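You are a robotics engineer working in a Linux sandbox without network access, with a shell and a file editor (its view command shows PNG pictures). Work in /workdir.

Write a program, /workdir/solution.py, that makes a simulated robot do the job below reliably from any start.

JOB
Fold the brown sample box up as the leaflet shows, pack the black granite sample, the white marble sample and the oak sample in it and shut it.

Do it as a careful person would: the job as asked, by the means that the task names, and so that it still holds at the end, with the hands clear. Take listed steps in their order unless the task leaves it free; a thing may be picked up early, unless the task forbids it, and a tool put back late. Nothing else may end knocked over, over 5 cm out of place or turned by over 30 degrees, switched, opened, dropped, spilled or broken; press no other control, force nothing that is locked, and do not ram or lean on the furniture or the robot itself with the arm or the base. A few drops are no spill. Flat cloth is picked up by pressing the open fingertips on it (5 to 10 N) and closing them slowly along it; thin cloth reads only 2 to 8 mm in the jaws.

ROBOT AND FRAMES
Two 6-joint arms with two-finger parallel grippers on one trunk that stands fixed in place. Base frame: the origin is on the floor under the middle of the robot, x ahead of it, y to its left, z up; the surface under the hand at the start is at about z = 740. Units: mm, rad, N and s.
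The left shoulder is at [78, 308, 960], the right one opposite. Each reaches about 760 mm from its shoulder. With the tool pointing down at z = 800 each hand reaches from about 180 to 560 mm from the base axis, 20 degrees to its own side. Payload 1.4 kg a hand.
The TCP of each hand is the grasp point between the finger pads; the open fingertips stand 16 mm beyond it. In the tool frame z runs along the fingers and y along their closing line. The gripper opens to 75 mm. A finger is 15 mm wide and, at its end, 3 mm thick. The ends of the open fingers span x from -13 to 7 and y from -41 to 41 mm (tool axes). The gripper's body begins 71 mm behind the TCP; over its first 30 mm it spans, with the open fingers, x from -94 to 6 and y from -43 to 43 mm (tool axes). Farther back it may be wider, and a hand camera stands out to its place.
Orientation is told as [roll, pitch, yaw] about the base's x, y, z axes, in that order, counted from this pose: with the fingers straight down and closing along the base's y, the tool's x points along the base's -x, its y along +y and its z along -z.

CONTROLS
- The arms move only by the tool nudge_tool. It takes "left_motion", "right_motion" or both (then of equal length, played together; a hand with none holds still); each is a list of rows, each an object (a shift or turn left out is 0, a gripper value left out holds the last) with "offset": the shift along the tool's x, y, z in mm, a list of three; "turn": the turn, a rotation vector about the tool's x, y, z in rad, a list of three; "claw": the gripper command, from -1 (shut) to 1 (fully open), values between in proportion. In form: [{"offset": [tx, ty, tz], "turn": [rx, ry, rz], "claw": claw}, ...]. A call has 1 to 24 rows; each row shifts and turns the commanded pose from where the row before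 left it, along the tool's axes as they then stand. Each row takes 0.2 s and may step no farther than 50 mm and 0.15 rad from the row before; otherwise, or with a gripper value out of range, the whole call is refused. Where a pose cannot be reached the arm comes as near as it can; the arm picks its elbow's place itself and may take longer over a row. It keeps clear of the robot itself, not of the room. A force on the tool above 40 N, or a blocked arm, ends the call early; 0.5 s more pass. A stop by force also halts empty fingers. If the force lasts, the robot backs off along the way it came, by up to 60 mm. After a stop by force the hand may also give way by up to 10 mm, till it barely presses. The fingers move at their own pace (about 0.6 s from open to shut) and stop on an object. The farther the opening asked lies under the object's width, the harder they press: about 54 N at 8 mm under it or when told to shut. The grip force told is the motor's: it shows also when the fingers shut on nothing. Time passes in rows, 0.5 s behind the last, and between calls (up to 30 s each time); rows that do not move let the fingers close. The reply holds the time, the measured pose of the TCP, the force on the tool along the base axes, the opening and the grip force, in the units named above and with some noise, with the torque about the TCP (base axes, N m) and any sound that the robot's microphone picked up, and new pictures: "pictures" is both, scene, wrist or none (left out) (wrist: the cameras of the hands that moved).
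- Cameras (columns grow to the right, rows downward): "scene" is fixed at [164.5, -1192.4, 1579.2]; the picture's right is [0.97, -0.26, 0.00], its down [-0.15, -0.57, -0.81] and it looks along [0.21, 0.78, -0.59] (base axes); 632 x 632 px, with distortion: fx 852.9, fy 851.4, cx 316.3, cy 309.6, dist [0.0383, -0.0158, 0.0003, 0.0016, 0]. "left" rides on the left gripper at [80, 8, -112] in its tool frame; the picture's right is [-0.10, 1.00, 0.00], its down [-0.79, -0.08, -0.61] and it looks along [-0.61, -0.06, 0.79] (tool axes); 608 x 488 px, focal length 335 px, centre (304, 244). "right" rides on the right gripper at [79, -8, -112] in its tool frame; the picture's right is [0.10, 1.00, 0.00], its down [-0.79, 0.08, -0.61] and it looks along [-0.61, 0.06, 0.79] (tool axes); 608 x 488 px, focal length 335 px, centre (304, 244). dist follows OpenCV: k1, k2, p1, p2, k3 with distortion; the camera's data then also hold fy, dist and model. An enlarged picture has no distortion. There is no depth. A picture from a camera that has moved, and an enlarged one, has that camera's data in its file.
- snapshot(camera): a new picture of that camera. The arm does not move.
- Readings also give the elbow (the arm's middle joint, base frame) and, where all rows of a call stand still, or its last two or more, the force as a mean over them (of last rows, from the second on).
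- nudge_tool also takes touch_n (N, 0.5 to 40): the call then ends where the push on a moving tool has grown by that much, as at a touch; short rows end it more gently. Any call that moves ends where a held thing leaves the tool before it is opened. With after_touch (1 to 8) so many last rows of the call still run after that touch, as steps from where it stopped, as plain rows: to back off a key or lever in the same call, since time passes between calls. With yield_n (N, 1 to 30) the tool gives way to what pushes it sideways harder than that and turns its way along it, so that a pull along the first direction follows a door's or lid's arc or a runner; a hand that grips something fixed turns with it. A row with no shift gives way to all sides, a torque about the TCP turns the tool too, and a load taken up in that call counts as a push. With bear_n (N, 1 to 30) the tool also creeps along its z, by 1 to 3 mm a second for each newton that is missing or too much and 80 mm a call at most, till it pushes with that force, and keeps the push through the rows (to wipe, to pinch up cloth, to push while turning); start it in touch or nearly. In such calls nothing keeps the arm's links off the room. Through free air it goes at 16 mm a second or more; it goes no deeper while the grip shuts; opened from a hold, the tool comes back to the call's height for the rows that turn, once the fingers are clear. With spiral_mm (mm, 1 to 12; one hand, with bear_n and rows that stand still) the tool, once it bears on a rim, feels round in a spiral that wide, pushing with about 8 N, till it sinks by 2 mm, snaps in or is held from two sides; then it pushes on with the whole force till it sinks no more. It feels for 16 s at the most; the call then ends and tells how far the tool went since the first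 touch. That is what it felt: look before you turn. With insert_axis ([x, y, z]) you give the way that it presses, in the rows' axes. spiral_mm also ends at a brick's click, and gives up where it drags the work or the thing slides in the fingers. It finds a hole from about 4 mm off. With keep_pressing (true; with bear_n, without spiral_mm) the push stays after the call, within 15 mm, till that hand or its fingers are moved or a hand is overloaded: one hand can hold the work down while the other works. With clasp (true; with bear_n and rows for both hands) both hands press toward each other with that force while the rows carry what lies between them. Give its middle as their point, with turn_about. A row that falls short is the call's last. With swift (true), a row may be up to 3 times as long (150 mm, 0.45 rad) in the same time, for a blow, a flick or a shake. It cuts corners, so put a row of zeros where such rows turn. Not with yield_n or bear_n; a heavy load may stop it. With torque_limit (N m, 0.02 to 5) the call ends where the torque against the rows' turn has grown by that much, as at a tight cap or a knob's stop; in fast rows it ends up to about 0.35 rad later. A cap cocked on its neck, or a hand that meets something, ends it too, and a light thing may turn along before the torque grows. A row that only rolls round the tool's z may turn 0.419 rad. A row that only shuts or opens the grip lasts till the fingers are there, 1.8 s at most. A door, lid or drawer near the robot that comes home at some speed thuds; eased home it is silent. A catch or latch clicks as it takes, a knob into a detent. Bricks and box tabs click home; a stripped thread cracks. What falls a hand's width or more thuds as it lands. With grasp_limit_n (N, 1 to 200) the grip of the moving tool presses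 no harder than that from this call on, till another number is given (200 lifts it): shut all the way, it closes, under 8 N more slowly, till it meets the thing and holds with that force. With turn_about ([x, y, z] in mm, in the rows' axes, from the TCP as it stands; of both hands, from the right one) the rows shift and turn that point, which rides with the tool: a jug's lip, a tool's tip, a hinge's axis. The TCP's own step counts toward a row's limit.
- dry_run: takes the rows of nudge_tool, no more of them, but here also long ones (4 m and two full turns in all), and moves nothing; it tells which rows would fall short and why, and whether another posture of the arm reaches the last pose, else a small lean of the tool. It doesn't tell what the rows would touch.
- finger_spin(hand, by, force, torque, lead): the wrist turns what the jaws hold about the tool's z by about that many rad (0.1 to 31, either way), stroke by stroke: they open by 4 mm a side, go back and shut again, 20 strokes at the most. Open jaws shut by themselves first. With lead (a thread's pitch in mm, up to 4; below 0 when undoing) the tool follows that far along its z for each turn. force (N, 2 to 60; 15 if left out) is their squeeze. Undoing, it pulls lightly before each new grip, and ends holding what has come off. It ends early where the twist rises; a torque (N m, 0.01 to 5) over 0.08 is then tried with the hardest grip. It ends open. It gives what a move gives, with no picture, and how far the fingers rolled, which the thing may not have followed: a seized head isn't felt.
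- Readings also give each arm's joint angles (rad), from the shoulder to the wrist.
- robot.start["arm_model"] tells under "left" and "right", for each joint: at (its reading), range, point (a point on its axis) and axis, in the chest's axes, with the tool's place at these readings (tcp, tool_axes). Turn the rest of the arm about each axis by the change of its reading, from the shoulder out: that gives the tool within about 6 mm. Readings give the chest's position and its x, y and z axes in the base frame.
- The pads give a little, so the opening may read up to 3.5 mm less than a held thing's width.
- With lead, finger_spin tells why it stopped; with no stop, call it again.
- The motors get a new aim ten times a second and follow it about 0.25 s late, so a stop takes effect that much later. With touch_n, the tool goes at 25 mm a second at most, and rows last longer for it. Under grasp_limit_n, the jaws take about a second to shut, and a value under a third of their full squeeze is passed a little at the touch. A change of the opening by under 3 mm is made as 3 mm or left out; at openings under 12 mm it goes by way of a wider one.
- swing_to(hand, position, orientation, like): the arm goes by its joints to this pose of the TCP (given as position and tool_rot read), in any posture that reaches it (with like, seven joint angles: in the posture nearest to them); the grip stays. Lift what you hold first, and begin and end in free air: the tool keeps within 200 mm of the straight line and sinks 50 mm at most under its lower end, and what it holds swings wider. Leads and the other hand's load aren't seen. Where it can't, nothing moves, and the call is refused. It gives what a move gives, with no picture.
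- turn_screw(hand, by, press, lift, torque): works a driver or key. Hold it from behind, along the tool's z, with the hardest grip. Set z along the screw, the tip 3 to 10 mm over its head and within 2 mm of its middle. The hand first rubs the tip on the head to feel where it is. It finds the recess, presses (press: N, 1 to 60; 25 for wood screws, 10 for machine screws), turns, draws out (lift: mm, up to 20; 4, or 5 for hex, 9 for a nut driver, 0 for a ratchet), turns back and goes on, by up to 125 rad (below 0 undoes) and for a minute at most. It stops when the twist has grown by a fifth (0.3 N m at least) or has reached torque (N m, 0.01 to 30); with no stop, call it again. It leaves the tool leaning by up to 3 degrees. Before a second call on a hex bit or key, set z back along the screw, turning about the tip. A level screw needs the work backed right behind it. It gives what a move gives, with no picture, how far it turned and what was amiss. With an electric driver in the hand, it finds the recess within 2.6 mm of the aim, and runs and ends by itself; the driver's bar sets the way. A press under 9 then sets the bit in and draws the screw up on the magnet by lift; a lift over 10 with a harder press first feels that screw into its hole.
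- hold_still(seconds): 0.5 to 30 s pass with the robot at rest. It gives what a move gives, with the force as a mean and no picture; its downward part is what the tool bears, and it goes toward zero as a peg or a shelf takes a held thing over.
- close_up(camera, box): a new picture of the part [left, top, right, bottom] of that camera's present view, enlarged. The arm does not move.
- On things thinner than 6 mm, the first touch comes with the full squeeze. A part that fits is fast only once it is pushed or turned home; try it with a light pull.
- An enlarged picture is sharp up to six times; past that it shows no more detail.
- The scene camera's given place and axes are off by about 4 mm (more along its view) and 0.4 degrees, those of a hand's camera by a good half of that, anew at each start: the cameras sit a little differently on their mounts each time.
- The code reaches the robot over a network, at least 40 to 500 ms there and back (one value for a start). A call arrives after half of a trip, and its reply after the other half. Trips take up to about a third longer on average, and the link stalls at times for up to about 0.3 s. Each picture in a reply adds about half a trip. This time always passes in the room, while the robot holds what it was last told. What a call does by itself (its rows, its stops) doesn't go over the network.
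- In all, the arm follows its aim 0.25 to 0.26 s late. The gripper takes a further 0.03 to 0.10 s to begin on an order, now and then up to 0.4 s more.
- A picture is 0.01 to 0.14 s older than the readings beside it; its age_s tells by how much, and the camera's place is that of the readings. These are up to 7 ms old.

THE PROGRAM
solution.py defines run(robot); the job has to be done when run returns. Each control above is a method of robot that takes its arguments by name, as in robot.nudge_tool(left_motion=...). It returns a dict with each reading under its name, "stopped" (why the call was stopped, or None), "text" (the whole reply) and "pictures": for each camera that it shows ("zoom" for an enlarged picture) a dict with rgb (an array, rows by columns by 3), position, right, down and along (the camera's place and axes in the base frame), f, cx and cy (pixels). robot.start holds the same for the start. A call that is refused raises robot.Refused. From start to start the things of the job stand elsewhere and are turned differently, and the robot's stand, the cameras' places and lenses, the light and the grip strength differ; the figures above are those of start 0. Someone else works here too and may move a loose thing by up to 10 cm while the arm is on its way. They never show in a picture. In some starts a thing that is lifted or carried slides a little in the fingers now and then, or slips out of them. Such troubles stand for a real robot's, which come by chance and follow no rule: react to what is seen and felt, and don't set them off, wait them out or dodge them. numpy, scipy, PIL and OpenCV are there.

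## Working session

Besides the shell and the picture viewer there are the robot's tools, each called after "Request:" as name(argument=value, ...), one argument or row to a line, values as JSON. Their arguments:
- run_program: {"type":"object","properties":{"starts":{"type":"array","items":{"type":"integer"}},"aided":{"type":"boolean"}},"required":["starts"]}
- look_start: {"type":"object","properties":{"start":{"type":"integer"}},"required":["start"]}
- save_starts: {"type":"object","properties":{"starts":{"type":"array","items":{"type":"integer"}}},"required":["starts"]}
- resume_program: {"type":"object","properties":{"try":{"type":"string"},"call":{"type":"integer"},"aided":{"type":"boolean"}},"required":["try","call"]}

Start 0 reads:
t: 0.0
left_position: [288.1, 430.1, 999.0]
left_tool_rot: [0.012, 0.007, 0.012]
left_wrist_force: [-0.6, 0.3, -0.7]
left_wrist_torque: [-0.01, 0.01, 0.0]
left_grip_width: 75.1
left_finger_force: 0.2
left_joint angles: [-0.44, 0.115, 0.0, 1.63, 1.398, 1.585, -0.428]
left_elbow: [105.0, 321.2, 1222.2]
right_position: [285.6, -171.0, 981.5]
right_tool_rot: [0.012, 0.007, 0.011]
right_wrist_force: [-0.3, 0.2, -0.4]
right_wrist_torque: [-0.01, 0.0, 0.0]
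right_grip_width: 75.1
right_finger_force: 0.0
right_joint angles: [0.44, 0.105, 0.0, 1.71, 1.328, 1.557, 0.429]
right_elbow: [103.1, -279.9, 1223.1]
chest position: [-0.0, -0.2, 960.0]
chest axes: [[1.0, 0.0, 0.0], [0.0, 1.0, 0.0], [0.0, 0.0, 1.0]]
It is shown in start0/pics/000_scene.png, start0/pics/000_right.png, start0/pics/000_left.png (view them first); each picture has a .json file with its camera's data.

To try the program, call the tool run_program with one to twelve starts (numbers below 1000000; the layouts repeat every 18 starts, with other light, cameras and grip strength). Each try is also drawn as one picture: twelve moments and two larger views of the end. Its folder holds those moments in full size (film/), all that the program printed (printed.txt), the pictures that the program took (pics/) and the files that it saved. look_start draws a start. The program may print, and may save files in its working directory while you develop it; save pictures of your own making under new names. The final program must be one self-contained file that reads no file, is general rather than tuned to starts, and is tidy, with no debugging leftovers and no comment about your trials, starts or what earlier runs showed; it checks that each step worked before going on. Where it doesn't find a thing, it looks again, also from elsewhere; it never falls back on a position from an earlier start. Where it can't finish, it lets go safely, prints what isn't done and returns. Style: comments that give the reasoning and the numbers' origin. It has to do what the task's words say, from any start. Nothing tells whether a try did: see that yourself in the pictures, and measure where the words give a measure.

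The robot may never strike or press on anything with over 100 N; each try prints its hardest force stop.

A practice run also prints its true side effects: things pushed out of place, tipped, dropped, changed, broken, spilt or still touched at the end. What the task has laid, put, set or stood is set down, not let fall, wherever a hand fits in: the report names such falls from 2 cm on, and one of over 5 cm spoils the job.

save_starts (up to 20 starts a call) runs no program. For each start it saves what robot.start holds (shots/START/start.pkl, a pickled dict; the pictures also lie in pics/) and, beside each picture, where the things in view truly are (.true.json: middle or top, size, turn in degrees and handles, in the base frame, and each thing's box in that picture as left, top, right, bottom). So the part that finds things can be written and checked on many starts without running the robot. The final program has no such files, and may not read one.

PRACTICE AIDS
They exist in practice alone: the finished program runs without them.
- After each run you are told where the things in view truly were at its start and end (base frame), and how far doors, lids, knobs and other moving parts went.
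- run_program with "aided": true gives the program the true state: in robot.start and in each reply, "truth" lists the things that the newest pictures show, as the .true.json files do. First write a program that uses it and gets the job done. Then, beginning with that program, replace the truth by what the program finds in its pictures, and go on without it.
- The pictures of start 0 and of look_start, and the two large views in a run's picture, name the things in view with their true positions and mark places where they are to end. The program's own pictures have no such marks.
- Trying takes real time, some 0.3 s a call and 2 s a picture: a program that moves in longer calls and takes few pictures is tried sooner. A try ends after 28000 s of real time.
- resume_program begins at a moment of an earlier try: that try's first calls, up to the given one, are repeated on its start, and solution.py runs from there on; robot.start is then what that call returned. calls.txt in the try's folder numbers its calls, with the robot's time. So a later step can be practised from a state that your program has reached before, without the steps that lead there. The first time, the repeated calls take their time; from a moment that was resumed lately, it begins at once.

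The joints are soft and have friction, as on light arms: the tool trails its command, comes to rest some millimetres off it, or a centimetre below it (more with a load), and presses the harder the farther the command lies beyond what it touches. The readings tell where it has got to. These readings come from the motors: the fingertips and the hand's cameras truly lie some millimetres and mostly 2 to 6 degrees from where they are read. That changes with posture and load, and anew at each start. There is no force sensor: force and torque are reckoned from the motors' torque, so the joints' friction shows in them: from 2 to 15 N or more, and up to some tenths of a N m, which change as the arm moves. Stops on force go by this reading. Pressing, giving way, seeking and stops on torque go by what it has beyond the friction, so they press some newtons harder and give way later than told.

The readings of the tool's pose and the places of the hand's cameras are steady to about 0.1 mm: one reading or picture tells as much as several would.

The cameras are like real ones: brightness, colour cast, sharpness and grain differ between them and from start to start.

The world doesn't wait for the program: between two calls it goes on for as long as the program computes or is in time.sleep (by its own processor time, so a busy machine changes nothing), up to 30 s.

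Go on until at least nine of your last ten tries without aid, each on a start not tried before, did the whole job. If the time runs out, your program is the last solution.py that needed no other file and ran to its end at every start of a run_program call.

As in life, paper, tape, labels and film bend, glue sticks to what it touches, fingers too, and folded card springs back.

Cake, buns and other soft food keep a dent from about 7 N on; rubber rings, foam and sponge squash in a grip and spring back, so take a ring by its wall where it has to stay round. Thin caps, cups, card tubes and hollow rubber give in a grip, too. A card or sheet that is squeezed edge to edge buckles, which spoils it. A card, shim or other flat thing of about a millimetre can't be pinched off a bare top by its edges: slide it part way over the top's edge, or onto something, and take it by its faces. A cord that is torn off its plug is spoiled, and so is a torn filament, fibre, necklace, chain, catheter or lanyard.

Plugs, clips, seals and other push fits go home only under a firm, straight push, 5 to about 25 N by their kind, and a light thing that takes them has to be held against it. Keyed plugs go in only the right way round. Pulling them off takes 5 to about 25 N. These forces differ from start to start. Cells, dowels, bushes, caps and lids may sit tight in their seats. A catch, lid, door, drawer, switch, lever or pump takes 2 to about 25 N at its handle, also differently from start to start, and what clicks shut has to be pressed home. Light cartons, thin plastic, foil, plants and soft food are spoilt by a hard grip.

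```bash
cd /workdir; ls -laR . | head -50; cat start0/pics/*.json; nproc; free -g; python3 --version
```

```text
.:
total 16
drwxr-xr-x  4 agent agent 4096 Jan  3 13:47 .
drwxr-xr-x 22 root  root  4096 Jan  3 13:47 ..
drwxr-xr-x  2 agent agent 4096 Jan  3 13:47 pics
drwxr-xr-x  3 agent agent 4096 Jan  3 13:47 start0

./pics:
total 8
drwxr-xr-x 2 agent agent 4096 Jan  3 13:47 .
drwxr-xr-x 4 agent agent 4096 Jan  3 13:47 ..

./start0:
total 12
drwxr-xr-x 3 agent agent 4096 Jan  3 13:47 .
drwxr-xr-x 4 agent agent 4096 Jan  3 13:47 ..
drwxr-xr-x 2 agent agent 4096 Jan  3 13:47 pics

./start0/pics:
total 1324
drwxr-xr-x 2 agent agent   4096 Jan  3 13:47 .
drwxr-xr-x 3 agent agent   4096 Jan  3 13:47 ..
-rw-r--r-- 1 agent agent    194 Jan  1  1970 000_left.json
-rw-r--r-- 1 agent agent 358819 Jan  1  1970 000_left.png
-rw-r--r-- 1 agent agent    197 Jan  1  1970 000_right.json
-rw-r--r-- 1 agent agent 411105 Jan  1  1970 000_right.png
-rw-r--r-- 1 agent agent    275 Jan  1  1970 000_scene.json
-rw-r--r-- 1 agent agent 558706 Jan  1  1970 000_scene.png
{"position": [208.8, 434.4, 1111.4], "right": [0.0875, 0.9962, 0.009], "down": [0.7913, -0.075, 0.6068], "along": [0.6051, -0.046, -0.7948], "f": 335.4, "cx": 304.0, "cy": 244.0, "age_s": 0.023}{"position": [207.5, -181.1, 1095.4], "right": [-0.1056, 0.9943, 0.0107], "down": [0.7906, 0.0774, 0.6074], "along": [0.6031, 0.0726, -0.7943], "f": 335.4, "cx": 304.0, "cy": 244.0, "age_s": 0.048}{"position": [164.5, -1192.4, 1579.2], "right": [0.9662, -0.2576, 0.0], "down": [-0.1517, -0.569, -0.8082], "along": [0.2082, 0.7809, -0.5889], "f": 852.9, "cx": 316.3, "cy": 309.6, "fy": 851.4, "dist": [0.0383, -0.0158, 0.0003, 0.0016, 0], "model": "radial", "age_s": 0.056}2
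               total        used        free      shared  buff/cache   available
Mem:               3           0           3           0           0           3
Swap:              0           0           0
Python 3.13.15
```

View /workdir/start0/pics/000_scene.png

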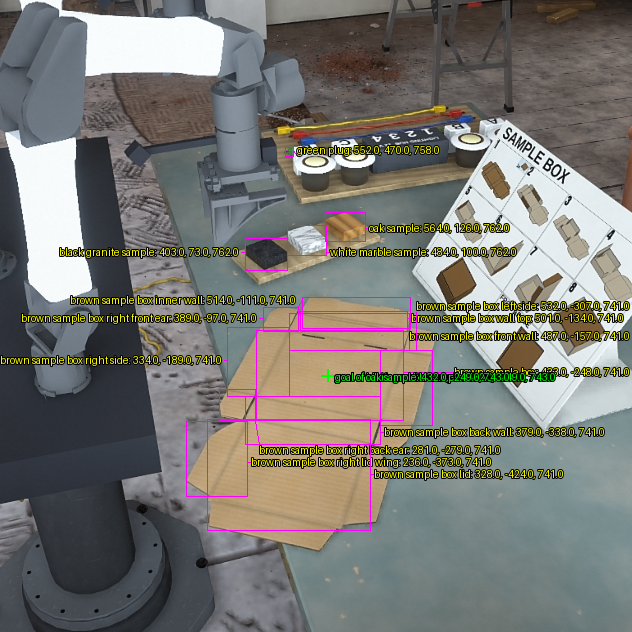

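View /workdir/start0/pics/000_right.png

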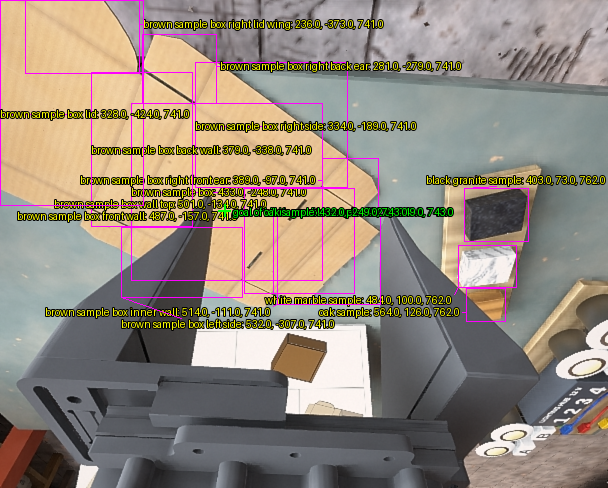

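View /workdir/start0/pics/000_left.png

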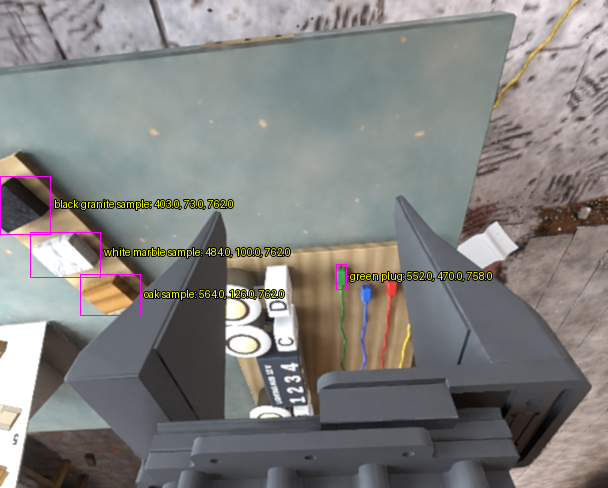

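Request:
save_starts(
  starts=[0,1,2,3,4,5,6,7,8,9,10,11,12,13,14,15,16,17],
)

```text
shots/0: start.pkl, pics/000_scene.true.json, pics/000_right.true.json, pics/000_left.true.json
shots/1: start.pkl, pics/000_scene.true.json, pics/000_right.true.json, pics/000_left.true.json
shots/2: start.pkl, pics/000_scene.true.json, pics/000_right.true.json, pics/000_left.true.json
shots/3: start.pkl, pics/000_scene.true.json, pics/000_right.true.json, pics/000_left.true.json
shots/4: start.pkl, pics/000_scene.true.json, pics/000_right.true.json, pics/000_left.true.json
shots/5: start.pkl, pics/000_scene.true.json, pics/000_right.true.json, pics/000_left.true.json
shots/6: start.pkl, pics/000_scene.true.json, pics/000_right.true.json, pics/000_left.true.json
shots/7: start.pkl, pics/000_scene.true.json, pics/000_right.true.json, pics/000_left.true.json
shots/8: start.pkl, pics/000_scene.true.json, pics/000_right.true.json, pics/000_left.true.json
shots/9: start.pkl, pics/000_scene.true.json, pics/000_right.true.json, pics/000_left.true.json
shots/10: start.pkl, pics/000_scene.true.json, pics/000_right.true.json, pics/000_left.true.json
shots/11: start.pkl, pics/000_scene.true.json, pics/000_right.true.json, pics/000_left.true.json
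shots/12: start.pkl, pics/000_scene.true.json, pics/000_right.true.json, pics/000_left.true.json
shots/13: start.pkl, pics/000_scene.true.json, pics/000_right.true.json, pics/000_left.true.json
shots/14: start.pkl, pics/000_scene.true.json, pics/000_right.true.json, pics/000_left.true.json
shots/15: start.pkl, pics/000_scene.true.json, pics/000_right.true.json, pics/000_left.true.json
shots/16: start.pkl, pics/000_scene.true.json, pics/000_right.true.json, pics/000_left.true.json
shots/17: start.pkl, pics/000_scene.true.json, pics/000_right.true.json, pics/000_left.true.json
```

```bash
cd /workdir; ls shots/0 shots/0/pics; python3 -c "
import json
d=json.load(open('shots/0/pics/000_scene.true.json'))
for x in (d if isinstance(d,list) else d.items()): print(x)
import pickle
s=pickle.load(open('shots/0/start.pkl','rb'))
for k,v in s.items():
    if k=='pictures':
        for c,p in v.items(): print(c,{a:(b if a!='rgb' else b.shape) for a,b in p.items()})
    else: print(k,v)
"; pip list 2>/dev/null
```

```text
shots/0:
pics
start.pkl

shots/0/pics:
000_left.json
000_left.png
000_left.true.json
000_right.json
000_right.png
000_right.true.json
000_scene.json
000_scene.png
000_scene.true.json
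('time_s', 0.0)
('things', [{'name': 'brown sample box', 'centre': [433.0, -248.0, 741.0], 'size': [183.0, 163.0, 3.0], 'yaw': 149.0, 'tilt': 0, 'foot_top_z': [740.0, 743.0], 'box': [256, 330, 403, 420]}, {'name': 'black granite sample', 'centre': [403.0, 73.0, 762.0], 'size': [60.0, 50.0, 20.0], 'yaw': -69.0, 'tilt': 0, 'foot_top_z': [752.0, 772.0], 'box': [245, 238, 287, 270]}, {'name': 'brown sample box inside', 'top': [432.0, -249.0, 743.0], 'size': [156.0, 126.0], 'yaw': 149.0}, {'name': 'white marble sample', 'centre': [484.0, 100.0, 762.0], 'size': [60.0, 50.0, 20.0], 'yaw': -76.0, 'tilt': 0, 'foot_top_z': [752.0, 772.0], 'box': [287, 225, 326, 255]}, {'name': 'oak sample', 'centre': [564.0, 126.0, 762.0], 'size': [60.0, 50.0, 20.0], 'yaw': -70.0, 'tilt': 0, 'foot_top_z': [752.0, 772.0], 'box': [325, 212, 365, 241]}, {'name': 'brown sample box right side', 'centre': [334.0, -189.0, 741.0], 'moves': 'turns', 'axis': [0.51, 0.86, 0.0], 'pivot': [354.0, -201.0, 741.0], 'now': 0.0, 'shut_open': [90.0, 0.0], 'box': [227, 327, 289, 396]}, {'name': 'brown sample box right back ear', 'centre': [281.0, -279.0, 741.0], 'handles': [[274.0, -298.0, 741.0]], 'moves': 'turns', 'axis': [-0.86, 0.51, 0.0], 'pivot': [294.0, -256.0, 741.0], 'now': 0.0, 'shut_open': [90.0, 0.0], 'box': [219, 389, 255, 420]}, {'name': 'brown sample box right front ear', 'centre': [389.0, -97.0, 741.0], 'handles': [[404.0, -79.0, 741.0]], 'moves': 'turns', 'axis': [0.86, -0.51, 0.0], 'pivot': [374.0, -121.0, 741.0], 'now': -0.0, 'shut_open': [90.0, 0.0], 'box': [263, 307, 298, 331]}, {'name': 'brown sample box back wall', 'centre': [379.0, -338.0, 741.0], 'moves': 'turns', 'axis': [-0.86, 0.51, 0.0], 'pivot': [391.0, -318.0, 741.0], 'now': -0.0, 'shut_open': [90.0, 0.0], 'box': [245, 396, 380, 444]},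 {'name': 'brown sample box front wall', 'centre': [487.0, -157.0, 741.0], 'moves': 'turns', 'axis': [0.86, -0.51, 0.0], 'pivot': [475.0, -178.0, 741.0], 'now': -0.0, 'shut_open': [90.0, 0.0], 'box': [289, 313, 409, 350]}, {'name': 'brown sample box right lid wing', 'centre': [236.0, -373.0, 741.0], 'handles': [[220.0, -376.0, 741.0]], 'moves': 'turns', 'axis': [0.51, 0.86, 0.0], 'pivot': [253.0, -380.0, 741.0], 'now': 0.0, 'shut_open': [90.0, 0.0], 'box': [186, 421, 247, 496]}, {'name': 'brown sample box wall top', 'centre': [501.0, -134.0, 741.0], 'moves': 'turns', 'axis': [0.86, -0.51, 0.0], 'pivot': [499.0, -137.0, 741.0], 'now': -0.0, 'shut_open': [90.0, 0.0], 'box': [300, 311, 407, 331]}, {'name': 'brown sample box inner wall', 'centre': [514.0, -111.0, 741.0], 'handles': [[522.0, -99.0, 741.0]], 'moves': 'turns', 'axis': [0.86, -0.51, 0.0], 'pivot': [502.0, -131.0, 741.0], 'now': -0.0, 'shut_open': [90.0, 0.0], 'box': [302, 297, 410, 328]}, {'name': 'brown sample box lid', 'centre': [328.0, -424.0, 741.0], 'moves': 'turns', 'axis': [-0.86, 0.51, 0.0], 'pivot': [367.0, -358.0, 741.0], 'now': -0.0, 'shut_open': [90.0, 0.0], 'box': [207, 419, 370, 530]}, {'name': 'green plug', 'centre': [552.0, 470.0, 758.0], 'size': [13.0, 13.0, 48.0], 'yaw': -175.0, 'tilt': 90, 'foot_top_z': [752.0, 765.0], 'box': [285, 147, 293, 156]}, {'name': 'brown sample box left side', 'centre': [532.0, -307.0, 741.0], 'moves': 'turns', 'axis': [-0.51, -0.86, 0.0], 'pivot': [512.0, -295.0, 741.0], 'now': 0.0, 'shut_open': [90.0, 0.0], 'box': [380, 350, 432, 425]}])
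stopped None
text t: 0.0
left_position: [288.1, 430.1, 999.0]
left_tool_rot: [0.012, 0.007, 0.012]
left_wrist_force: [-0.6, 0.3, -0.7]
left_wrist_torque: [-0.01, 0.01, 0.0]
left_grip_width: 75.1
left_finger_force: 0.2
left_joint angles: [-0.44, 0.115, 0.0, 1.63, 1.398, 1.585, -0.428]
left_elbow: [105.0, 321.2, 1222.2]
right_position: [285.6, -171.0, 981.5]
right_tool_rot: [0.012, 0.007, 0.011]
right_wrist_force: [-0.3, 0.2, -0.4]
right_wrist_torque: [-0.01, 0.0, 0.0]
right_grip_width: 75.1
right_finger_force: 0.0
right_joint angles: [0.44, 0.105, 0.0, 1.71, 1.328, 1.557, 0.429]
right_elbow: [103.1, -279.9, 1223.1]
chest position: [-0.0, -0.2, 960.0]
chest axes: [[1.0, 0.0, 0.0], [0.0, 1.0, 0.0], [0.0, 0.0, 1.0]]
t 0.0
left_position [288.1, 430.1, 999.0]
left_tool_rot [0.012, 0.007, 0.012]
left_wrist_force [-0.6, 0.3, -0.7]
left_wrist_torque [-0.01, 0.01, 0.0]
left_grip_width 75.1
left_finger_force 0.2
left_joint angles [-0.44, 0.115, 0.0, 1.63, 1.398, 1.585, -0.428]
left_elbow [105.0, 321.2, 1222.2]
right_position [285.6, -171.0, 981.5]
right_tool_rot [0.012, 0.007, 0.011]
right_wrist_force [-0.3, 0.2, -0.4]
right_wrist_torque [-0.01, 0.0, 0.0]
right_grip_width 75.1
right_finger_force 0.0
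right_joint angles [0.44, 0.105, 0.0, 1.71, 1.328, 1.557, 0.429]
right_elbow [103.1, -279.9, 1223.1]
chest position [-0.0, -0.2, 960.0]
chest axes [[1.0, 0.0, 0.0], [0.0, 1.0, 0.0], [0.0, 0.0, 1.0]]
scene {'position': array([  164.5, -1192.4,  1579.2]), 'right': array([ 0.9662, -0.2576,  0.    ]), 'down': array([-0.1517, -0.569 , -0.8082]), 'along': array([ 0.2082,  0.7809, -0.5889]), 'f': 852.9, 'cx': 316.3, 'cy': 309.6, 'fy': 851.4, 'dist': array([ 0.0383, -0.0158,  0.0003,  0.0016,  0.    ]), 'model': 'radial', 'age_s': 0.056, 'rgb': (632, 632, 3)}
right {'position': array([ 207.5, -181.1, 1095.4]), 'right': array([-0.1056,  0.9943,  0.0107]), 'down': array([0.7906, 0.0774, 0.6074]), 'along': array([ 0.6031,  0.0726, -0.7943]), 'f': 335.4, 'cx': 304.0, 'cy': 244.0, 'age_s': 0.048, 'rgb': (488, 608, 3)}
left {'position': array([ 208.8,  434.4, 1111.4]), 'right': array([0.0875, 0.9962, 0.009 ]), 'down': array([ 0.7913, -0.075 ,  0.6068]), 'along': array([ 0.6051, -0.046 , -0.7948]), 'f': 335.4, 'cx': 304.0, 'cy': 244.0, 'age_s': 0.023, 'rgb': (488, 608, 3)}
arm_model {'left': {'at': [-0.43947, 0.11467, 0.00017, 1.63066, 1.39731, 1.58441, -0.42761], 'range': [[-2.58309, 3.01942], [-1.53589, 2.05949], [0.0, 0.0], [0.03491, 3.05433], [-1.53589, 1.53589], [0.03491, 3.10669], [-2.05949, 2.05949]], 'point': [[60.0, 300.0, -40.9], [78.1, 308.5, 0.0], [78.1, 308.5, 0.0], [105.4, 321.3, 262.3], [333.2, 428.4, 278.9], [368.9, 445.2, 204.8], [332.9, 428.8, 169.6]], 'axis': [[0.0, 0.0, -1.0], [-0.4254, 0.905, 0.0], [0.0, 0.0, 0.0], [-0.4254, 0.905, 0.0], [-0.4254, 0.905, 0.0], [0.905, 0.4254, -0.0009], [0.0066, -0.012, 0.9999]], 'slides': [False, False, False, False, False, False, False], 'tcp': [288.0, 429.9, 38.9], 'tool_axes': [[-0.9999, -0.0119, 0.0065], [-0.0118, 0.9999, 0.0121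], [-0.0066, 0.012, -0.9999]]}, 'right': {'at': [0.43982, 0.10402, 0.0, 1.71095, 1.32837, 1.55614, 0.4297], 'range': [[-2.58309, 3.01942], [-1.53589, 2.05949], [0.0, 0.0], [0.03491, 3.05433], [-1.53589, 1.53589], [0.03491, 3.10669], [-2.05949, 2.05949]], 'point': [[60.0, -300.0, -40.9], [78.1, -291.5, 0.0], [78.1, -291.5, 0.0], [102.9, -279.8, 262.6], [331.1, -172.4, 261.6], [366.8, -155.7, 187.5], [330.7, -172.0, 152.3]], 'axis': [[0.0, 0.0, 1.0], [-0.4257, 0.9048, 0.0], [0.0, 0.0, 0.0], [-0.4257, 0.9048, 0.0], [-0.4257, 0.9048, 0.0], [-0.9048, -0.4257, 0.0017], [-0.0077, 0.0125, -0.9999]], 'slides': [False, False, False, False, False, False, False], 'tcp': [285.7, -170.9, 21.6], 'tool_axes': [[-0.9999, -0.0101, 0.0076], [-0.01, 0.9999, 0.0125], [-0.0077, 0.0125, -0.9999]]}}
```

```bash
cd /workdir; mkdir -p dev; python3 -c "
from PIL import Image
for n,rng in enumerate([range(0,6),range(6,12),range(12,18)]):
    im=Image.new('RGB',(632*3,632*2))
    for i,s in enumerate(rng):
        im.paste(Image.open(f'shots/{s}/pics/000_scene.png'),((i%3)*632,(i//3)*632))
    im.save(f'dev/scenes{n}.png')
"
```

```text
(no output)
```

View /workdir/dev/scenes0.png

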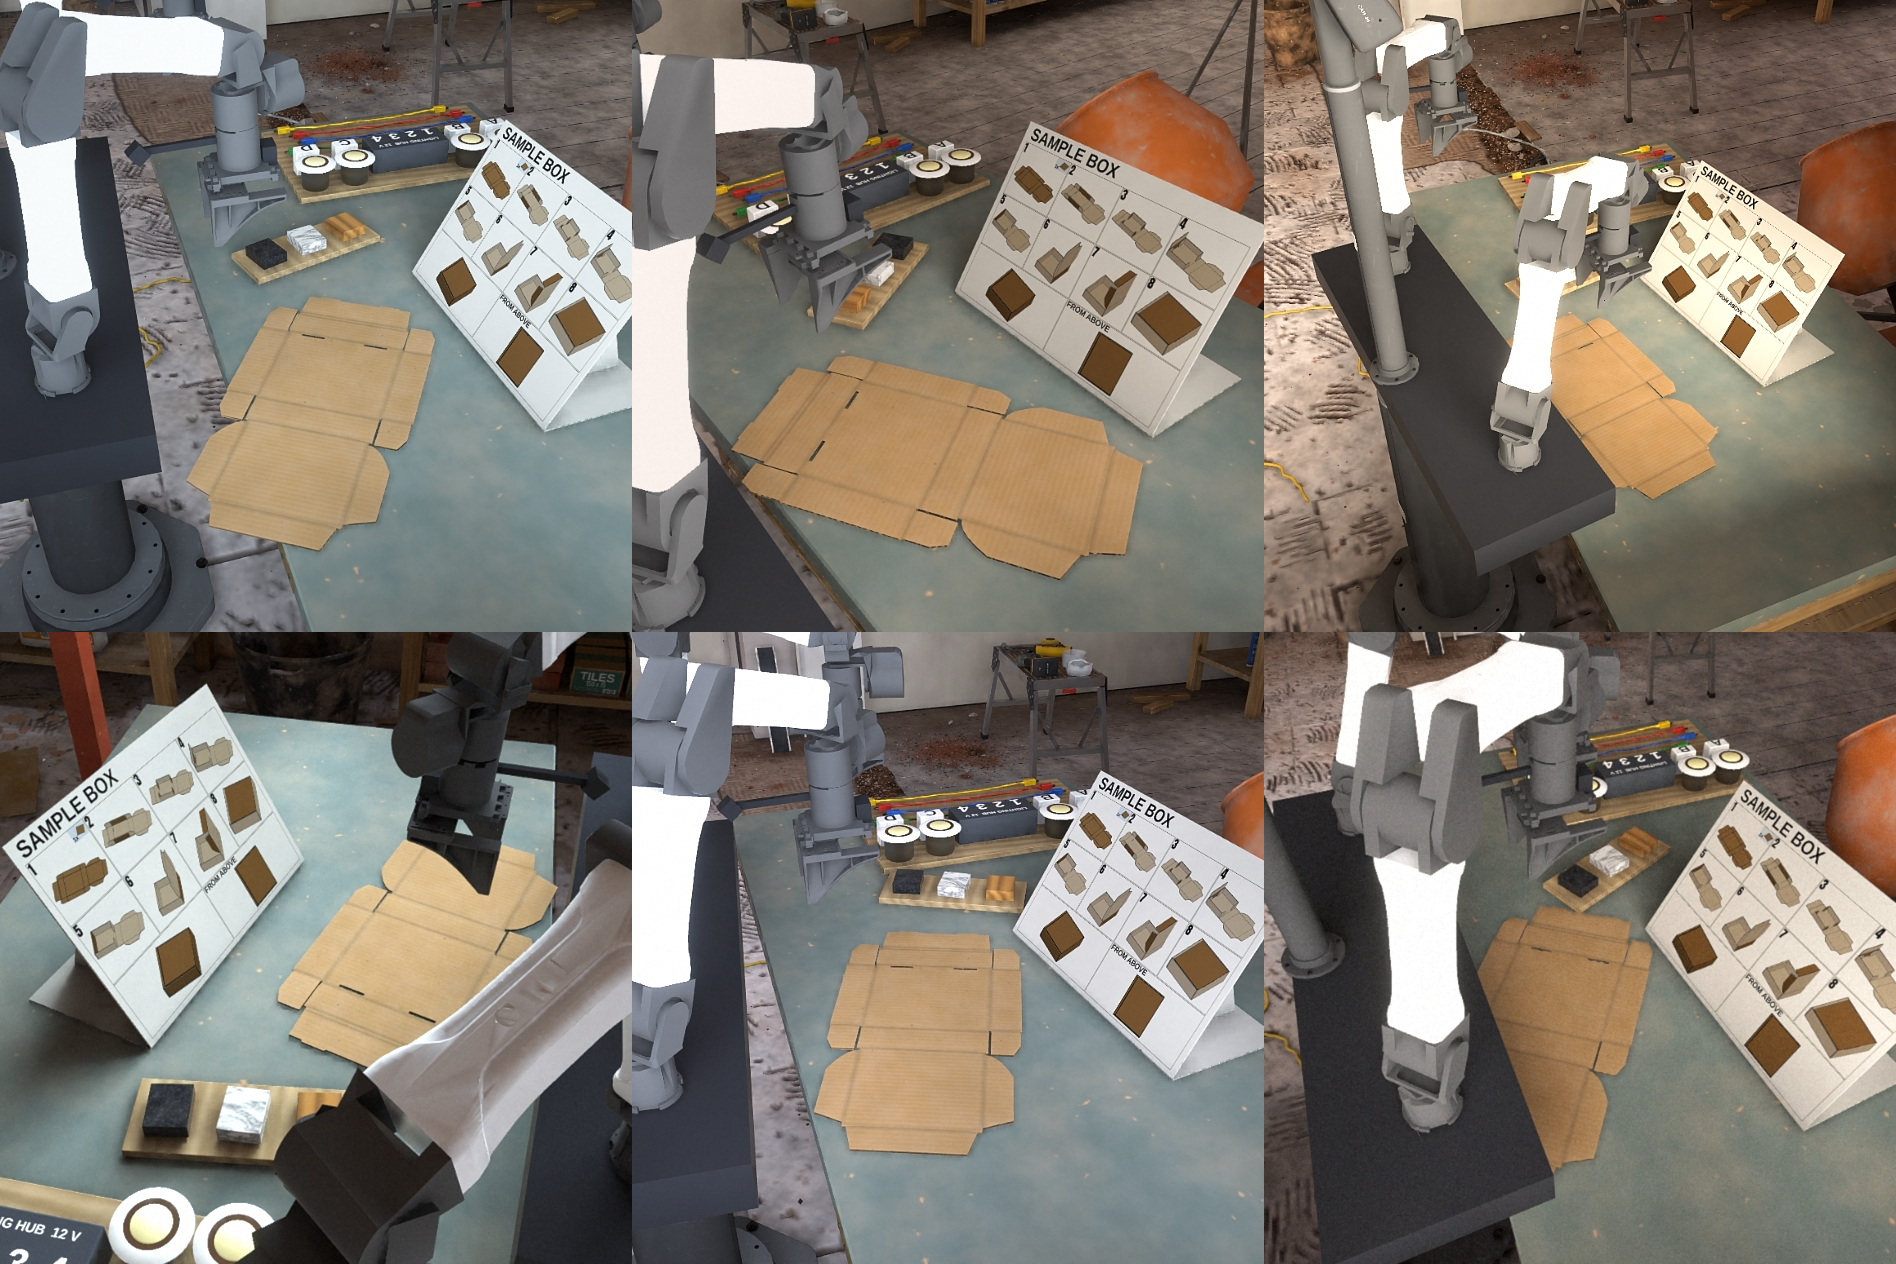

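View /workdir/dev/scenes1.png

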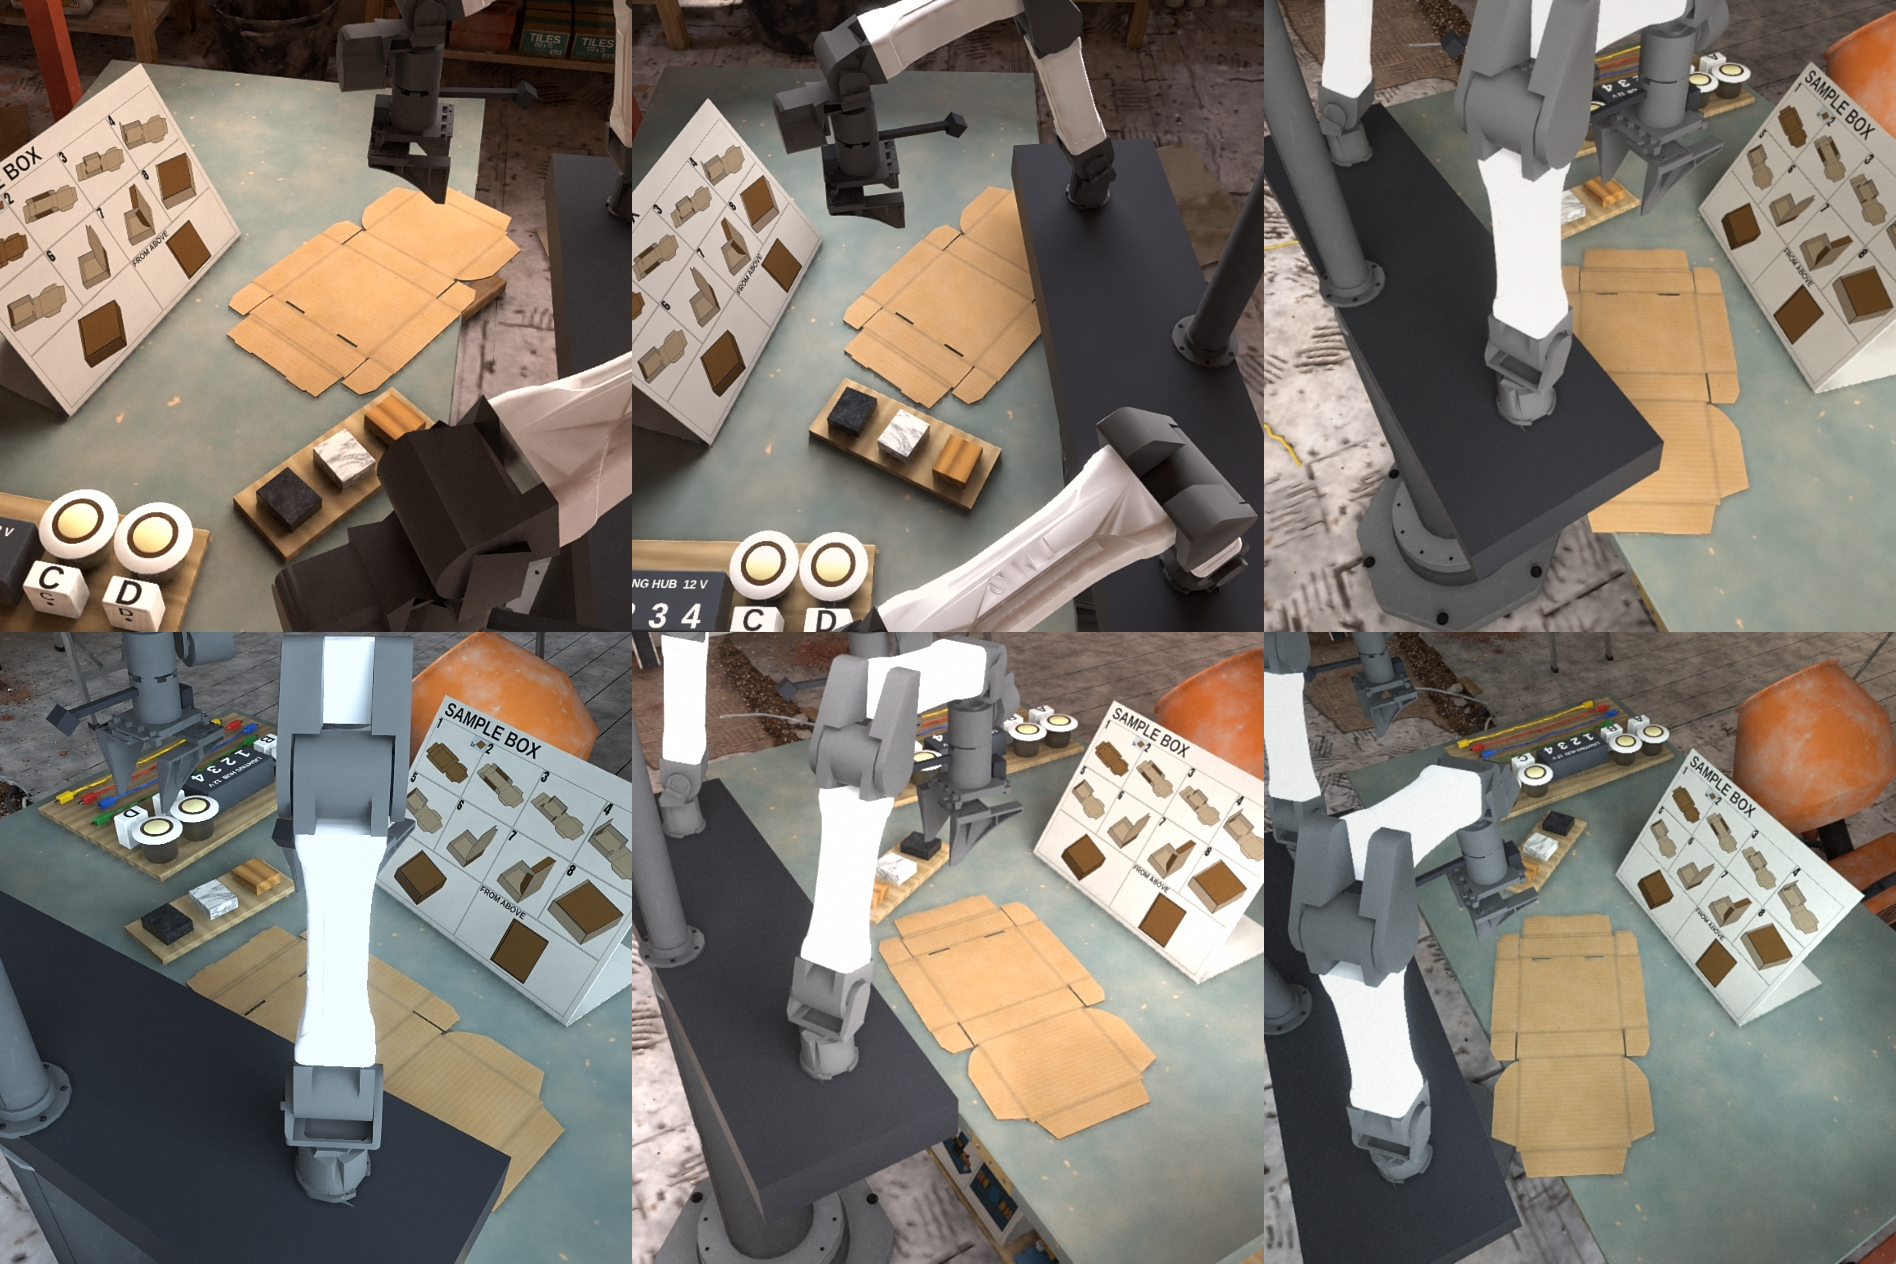

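View /workdir/dev/scenes2.png

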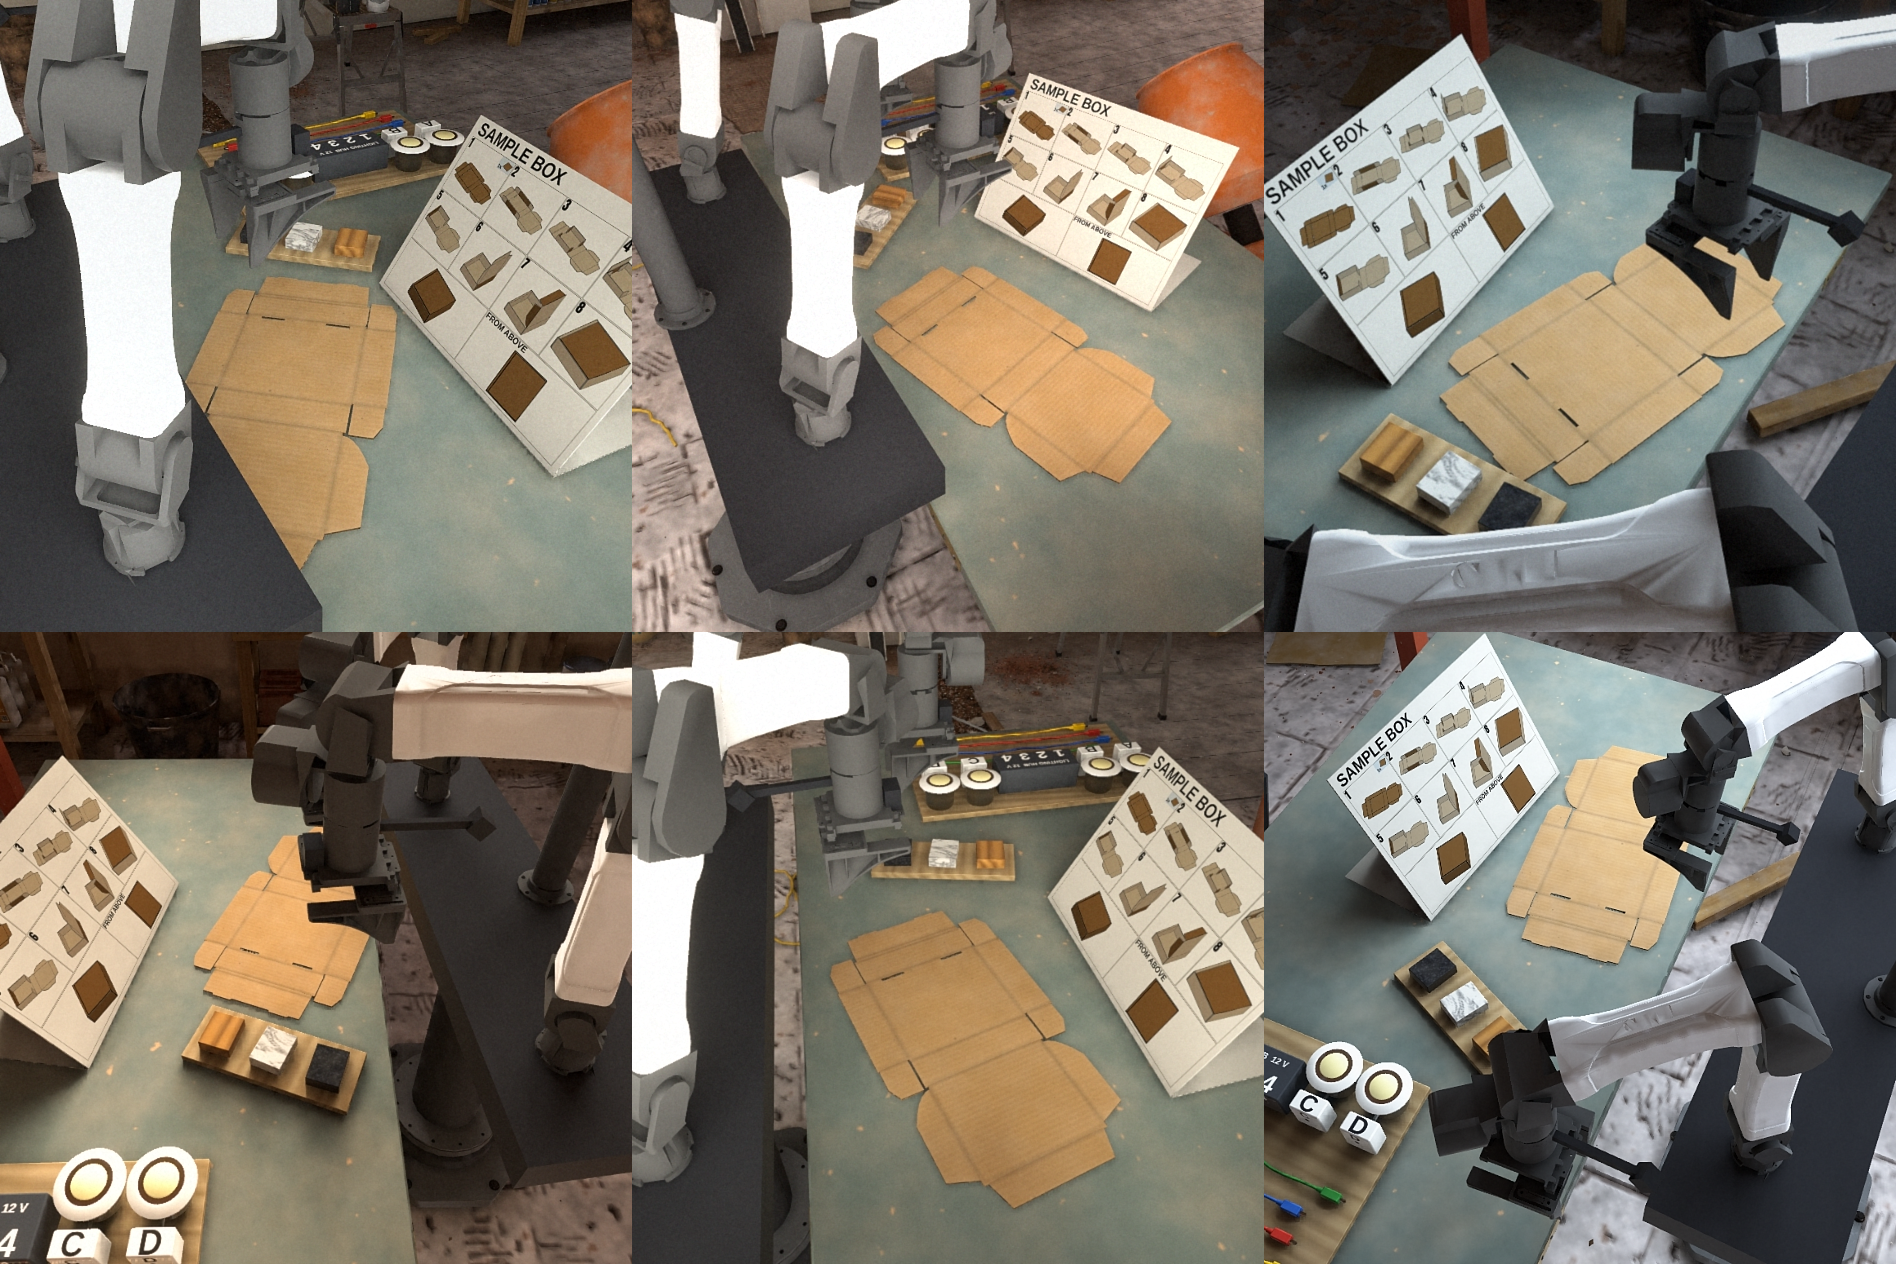

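```bash
cd /workdir; python3 -c "
import json,pickle,numpy as np
for s in range(18):
    T={}
    for c in ['scene','right','left']:
        for t in json.load(open(f'shots/{s}/pics/000_{c}.true.json'))['things']: T[t['name']]=t
    st=pickle.load(open(f'shots/{s}/start.pkl','rb'))
    b=T['brown sample box']
    print(s,b['centre'],b['yaw'],b['size'],[ (T[n]['centre'],T[n]['yaw']) if n in T else None for n in ['black granite sample','white marble sample','oak sample']], st['left_position'],st['right_position'],st['chest position'])
names=set()
for s in range(18):
    for c in ['scene','right','left']:
        for t in json.load(open(f'shots/{s}/pics/000_{c}.true.json'))['things']: names.add(t['name'])
print(sorted(names))
"
cat > solution.py <<'EOF'
import numpy as np, pickle
def run(robot):
    print(robot.start.get('truth'))
    p=robot.start['pictures']['scene']
    for box in ([390,110,650,370],[400,120,520,240],[480,150,600,270],[400,200,520,320],[500,220,620,340]):
        try:
            r=robot.close_up(camera='scene',box=box)
            print(r['text'])
        except Exception as e: print(e)
EOF
```

```text
0 [433.0, -248.0, 741.0] 149.0 [183.0, 163.0, 3.0] [([403.0, 73.0, 762.0], -69.0), ([484.0, 100.0, 762.0], -76.0), ([564.0, 126.0, 762.0], -70.0)] [288.1, 430.1, 999.0] [285.6, -171.0, 981.5] [-0.0, -0.2, 960.0]
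1 [380.0, -167.0, 741.0] -148.0 [183.0, 163.0, 3.0] [([646.0, 201.0, 762.0], 123.0), ([572.0, 158.0, 762.0], 116.0), ([498.0, 116.0, 762.0], 122.0)] [327.1, 520.0, 953.6] [315.7, -106.8, 951.3] [-0.2, 0.0, 960.1]
2 [307.0, -81.0, 741.0] -176.0 [183.0, 163.0, 3.0] [([512.0, 237.0, 762.0], 99.0), ([428.0, 228.0, 762.0], 92.0), ([343.0, 220.0, 762.0], 98.0)] [226.6, 497.2, 1021.2] [323.4, -75.8, 950.3] [-0.1, -0.2, 960.1]
3 [347.0, 3.0, 741.0] 169.0 [183.0, 163.0, 3.0] [([553.0, 326.0, 762.0], 106.0), ([470.0, 307.0, 762.0], 99.0), ([388.0, 287.0, 762.0], 105.0)] [230.4, 601.3, 949.8] [268.5, 4.4, 951.4] [0.0, 0.1, 960.0]
4 [430.0, -36.0, 741.0] 163.0 [183.0, 163.0, 3.0] [([463.0, 298.0, 762.0], -109.0), ([541.0, 266.0, 762.0], -116.0), ([620.0, 235.0, 762.0], -110.0)] [318.6, 235.0, 981.8] [270.1, -21.3, 951.2] [-0.0, -0.1, 960.0]
5 [288.0, -103.0, 741.0] 143.0 [183.0, 163.0, 3.0] [([411.0, 111.0, 762.0], -65.0), ([490.0, 143.0, 762.0], -72.0), ([569.0, 175.0, 762.0], -66.0)] [351.6, 178.5, 951.1] [263.0, -67.2, 1005.0] [0.1, -0.1, 959.9]
6 [440.0, -180.0, 741.0] 147.0 [183.0, 163.0, 3.0] [([470.0, 187.0, 762.0], 142.0), ([415.0, 123.0, 762.0], 135.0), ([360.0, 58.0, 762.0], 141.0)] [273.5, 450.7, 980.8] [332.3, -210.5, 949.9] [-0.2, -0.0, 960.0]
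7 [280.0, -180.0, 741.0] 137.0 [183.0, 163.0, 3.0] [([450.0, 18.0, 762.0], 61.0), ([378.0, 63.0, 762.0], 54.0), ([305.0, 108.0, 762.0], 60.0)] [359.5, 472.1, 951.5] [365.8, -211.6, 950.1] [-0.0, -0.0, 960.0]
8 [303.0, -208.0, 741.0] 146.0 [183.0, 163.0, 3.0] [([267.0, 84.0, 762.0], -86.0), ([352.0, 86.0, 762.0], -93.0), ([437.0, 88.0, 762.0], -87.0)] [267.5, 62.9, 994.3] [275.5, -187.3, 1010.1] [-0.0, -0.2, 960.1]
9 [299.0, -128.0, 741.0] 169.0 [183.0, 163.0, 3.0] [([312.0, 155.0, 762.0], -100.0), ([395.0, 136.0, 762.0], -107.0), ([478.0, 117.0, 762.0], -101.0)] [303.4, 143.2, 992.4] [308.0, -121.3, 951.0] [0.1, -0.1, 960.0]
10 [383.0, -154.0, 741.0] 176.0 [183.0, 163.0, 3.0] [([446.0, 183.0, 762.0], 121.0), ([371.0, 142.0, 762.0], 114.0), ([296.0, 102.0, 762.0], 120.0)] [304.4, 135.8, 996.3] [313.5, -112.2, 981.8] [-0.1, 0.0, 960.0]
11 [393.0, -106.0, 741.0] 155.0 [183.0, 163.0, 3.0] [([568.0, 302.0, 762.0], 129.0), ([499.0, 251.0, 762.0], 122.0), ([431.0, 201.0, 762.0], 128.0)] [265.8, 578.8, 950.6] [267.4, -43.3, 949.9] [0.1, -0.0, 960.0]
12 [350.0, -50.0, 741.0] 139.0 [183.0, 163.0, 3.0] [([443.0, 251.0, 762.0], -131.0), ([504.0, 193.0, 762.0], -138.0), ([566.0, 134.0, 762.0], -132.0)] [234.0, 494.4, 982.8] [259.9, -77.1, 987.1] [0.1, -0.1, 959.7]
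13 [374.0, -187.0, 741.0] -164.0 [183.0, 163.0, 3.0] [([280.0, 143.0, 762.0], -47.0), ([346.0, 197.0, 762.0], -54.0), ([411.0, 252.0, 762.0], -48.0)] [301.2, 141.0, 1001.1] [303.8, -140.0, 1017.7] [-0.1, 0.1, 959.8]
14 [505.0, -66.0, 741.0] 168.0 [183.0, 163.0, 3.0] [([432.0, 176.0, 762.0], -80.0), ([516.0, 187.0, 762.0], -87.0), ([601.0, 198.0, 762.0], -81.0)] [243.6, 484.9, 1010.5] [317.1, -97.7, 977.4] [-0.1, -0.1, 960.0]
15 [371.0, -75.0, 741.0] 152.0 [183.0, 163.0, 3.0] [([351.0, 228.0, 762.0], -115.0), ([426.0, 188.0, 762.0], -122.0), ([501.0, 148.0, 762.0], -116.0)] [281.9, 179.3, 1021.9] [262.6, -60.9, 976.9] [-0.0, 0.1, 959.8]
16 [401.0, -45.0, 741.0] -164.0 [183.0, 163.0, 3.0] [([381.0, 309.0, 762.0], -100.0), ([464.0, 290.0, 762.0], -107.0), ([547.0, 270.0, 762.0], -101.0)] [376.4, 259.6, 950.3] [268.1, -9.2, 976.1] [-0.1, -0.0, 959.8]
17 [481.0, -121.0, 741.0] -172.0 [183.0, 163.0, 3.0] [([634.0, 200.0, 762.0], 70.0), ([556.0, 234.0, 762.0], 63.0), ([477.0, 267.0, 762.0], 69.0)] [244.3, 483.6, 991.3] [268.1, -57.5, 949.4] [0.1, 0.1, 960.0]
['black granite sample', 'blue plug', 'brown sample box', 'brown sample box back wall', 'brown sample box front wall', 'brown sample box inner wall', 'brown sample box inside', 'brown sample box left back ear', 'brown sample box left front ear', 'brown sample box left lid wing', 'brown sample box left side', 'brown sample box lid', 'brown sample box lid flap', 'brown sample box right back ear', 'brown sample box right front ear', 'brown sample box right lid wing', 'brown sample box right side', 'brown sample box wall top', 'green plug', 'oak sample', 'sample board', 'white marble sample']
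```

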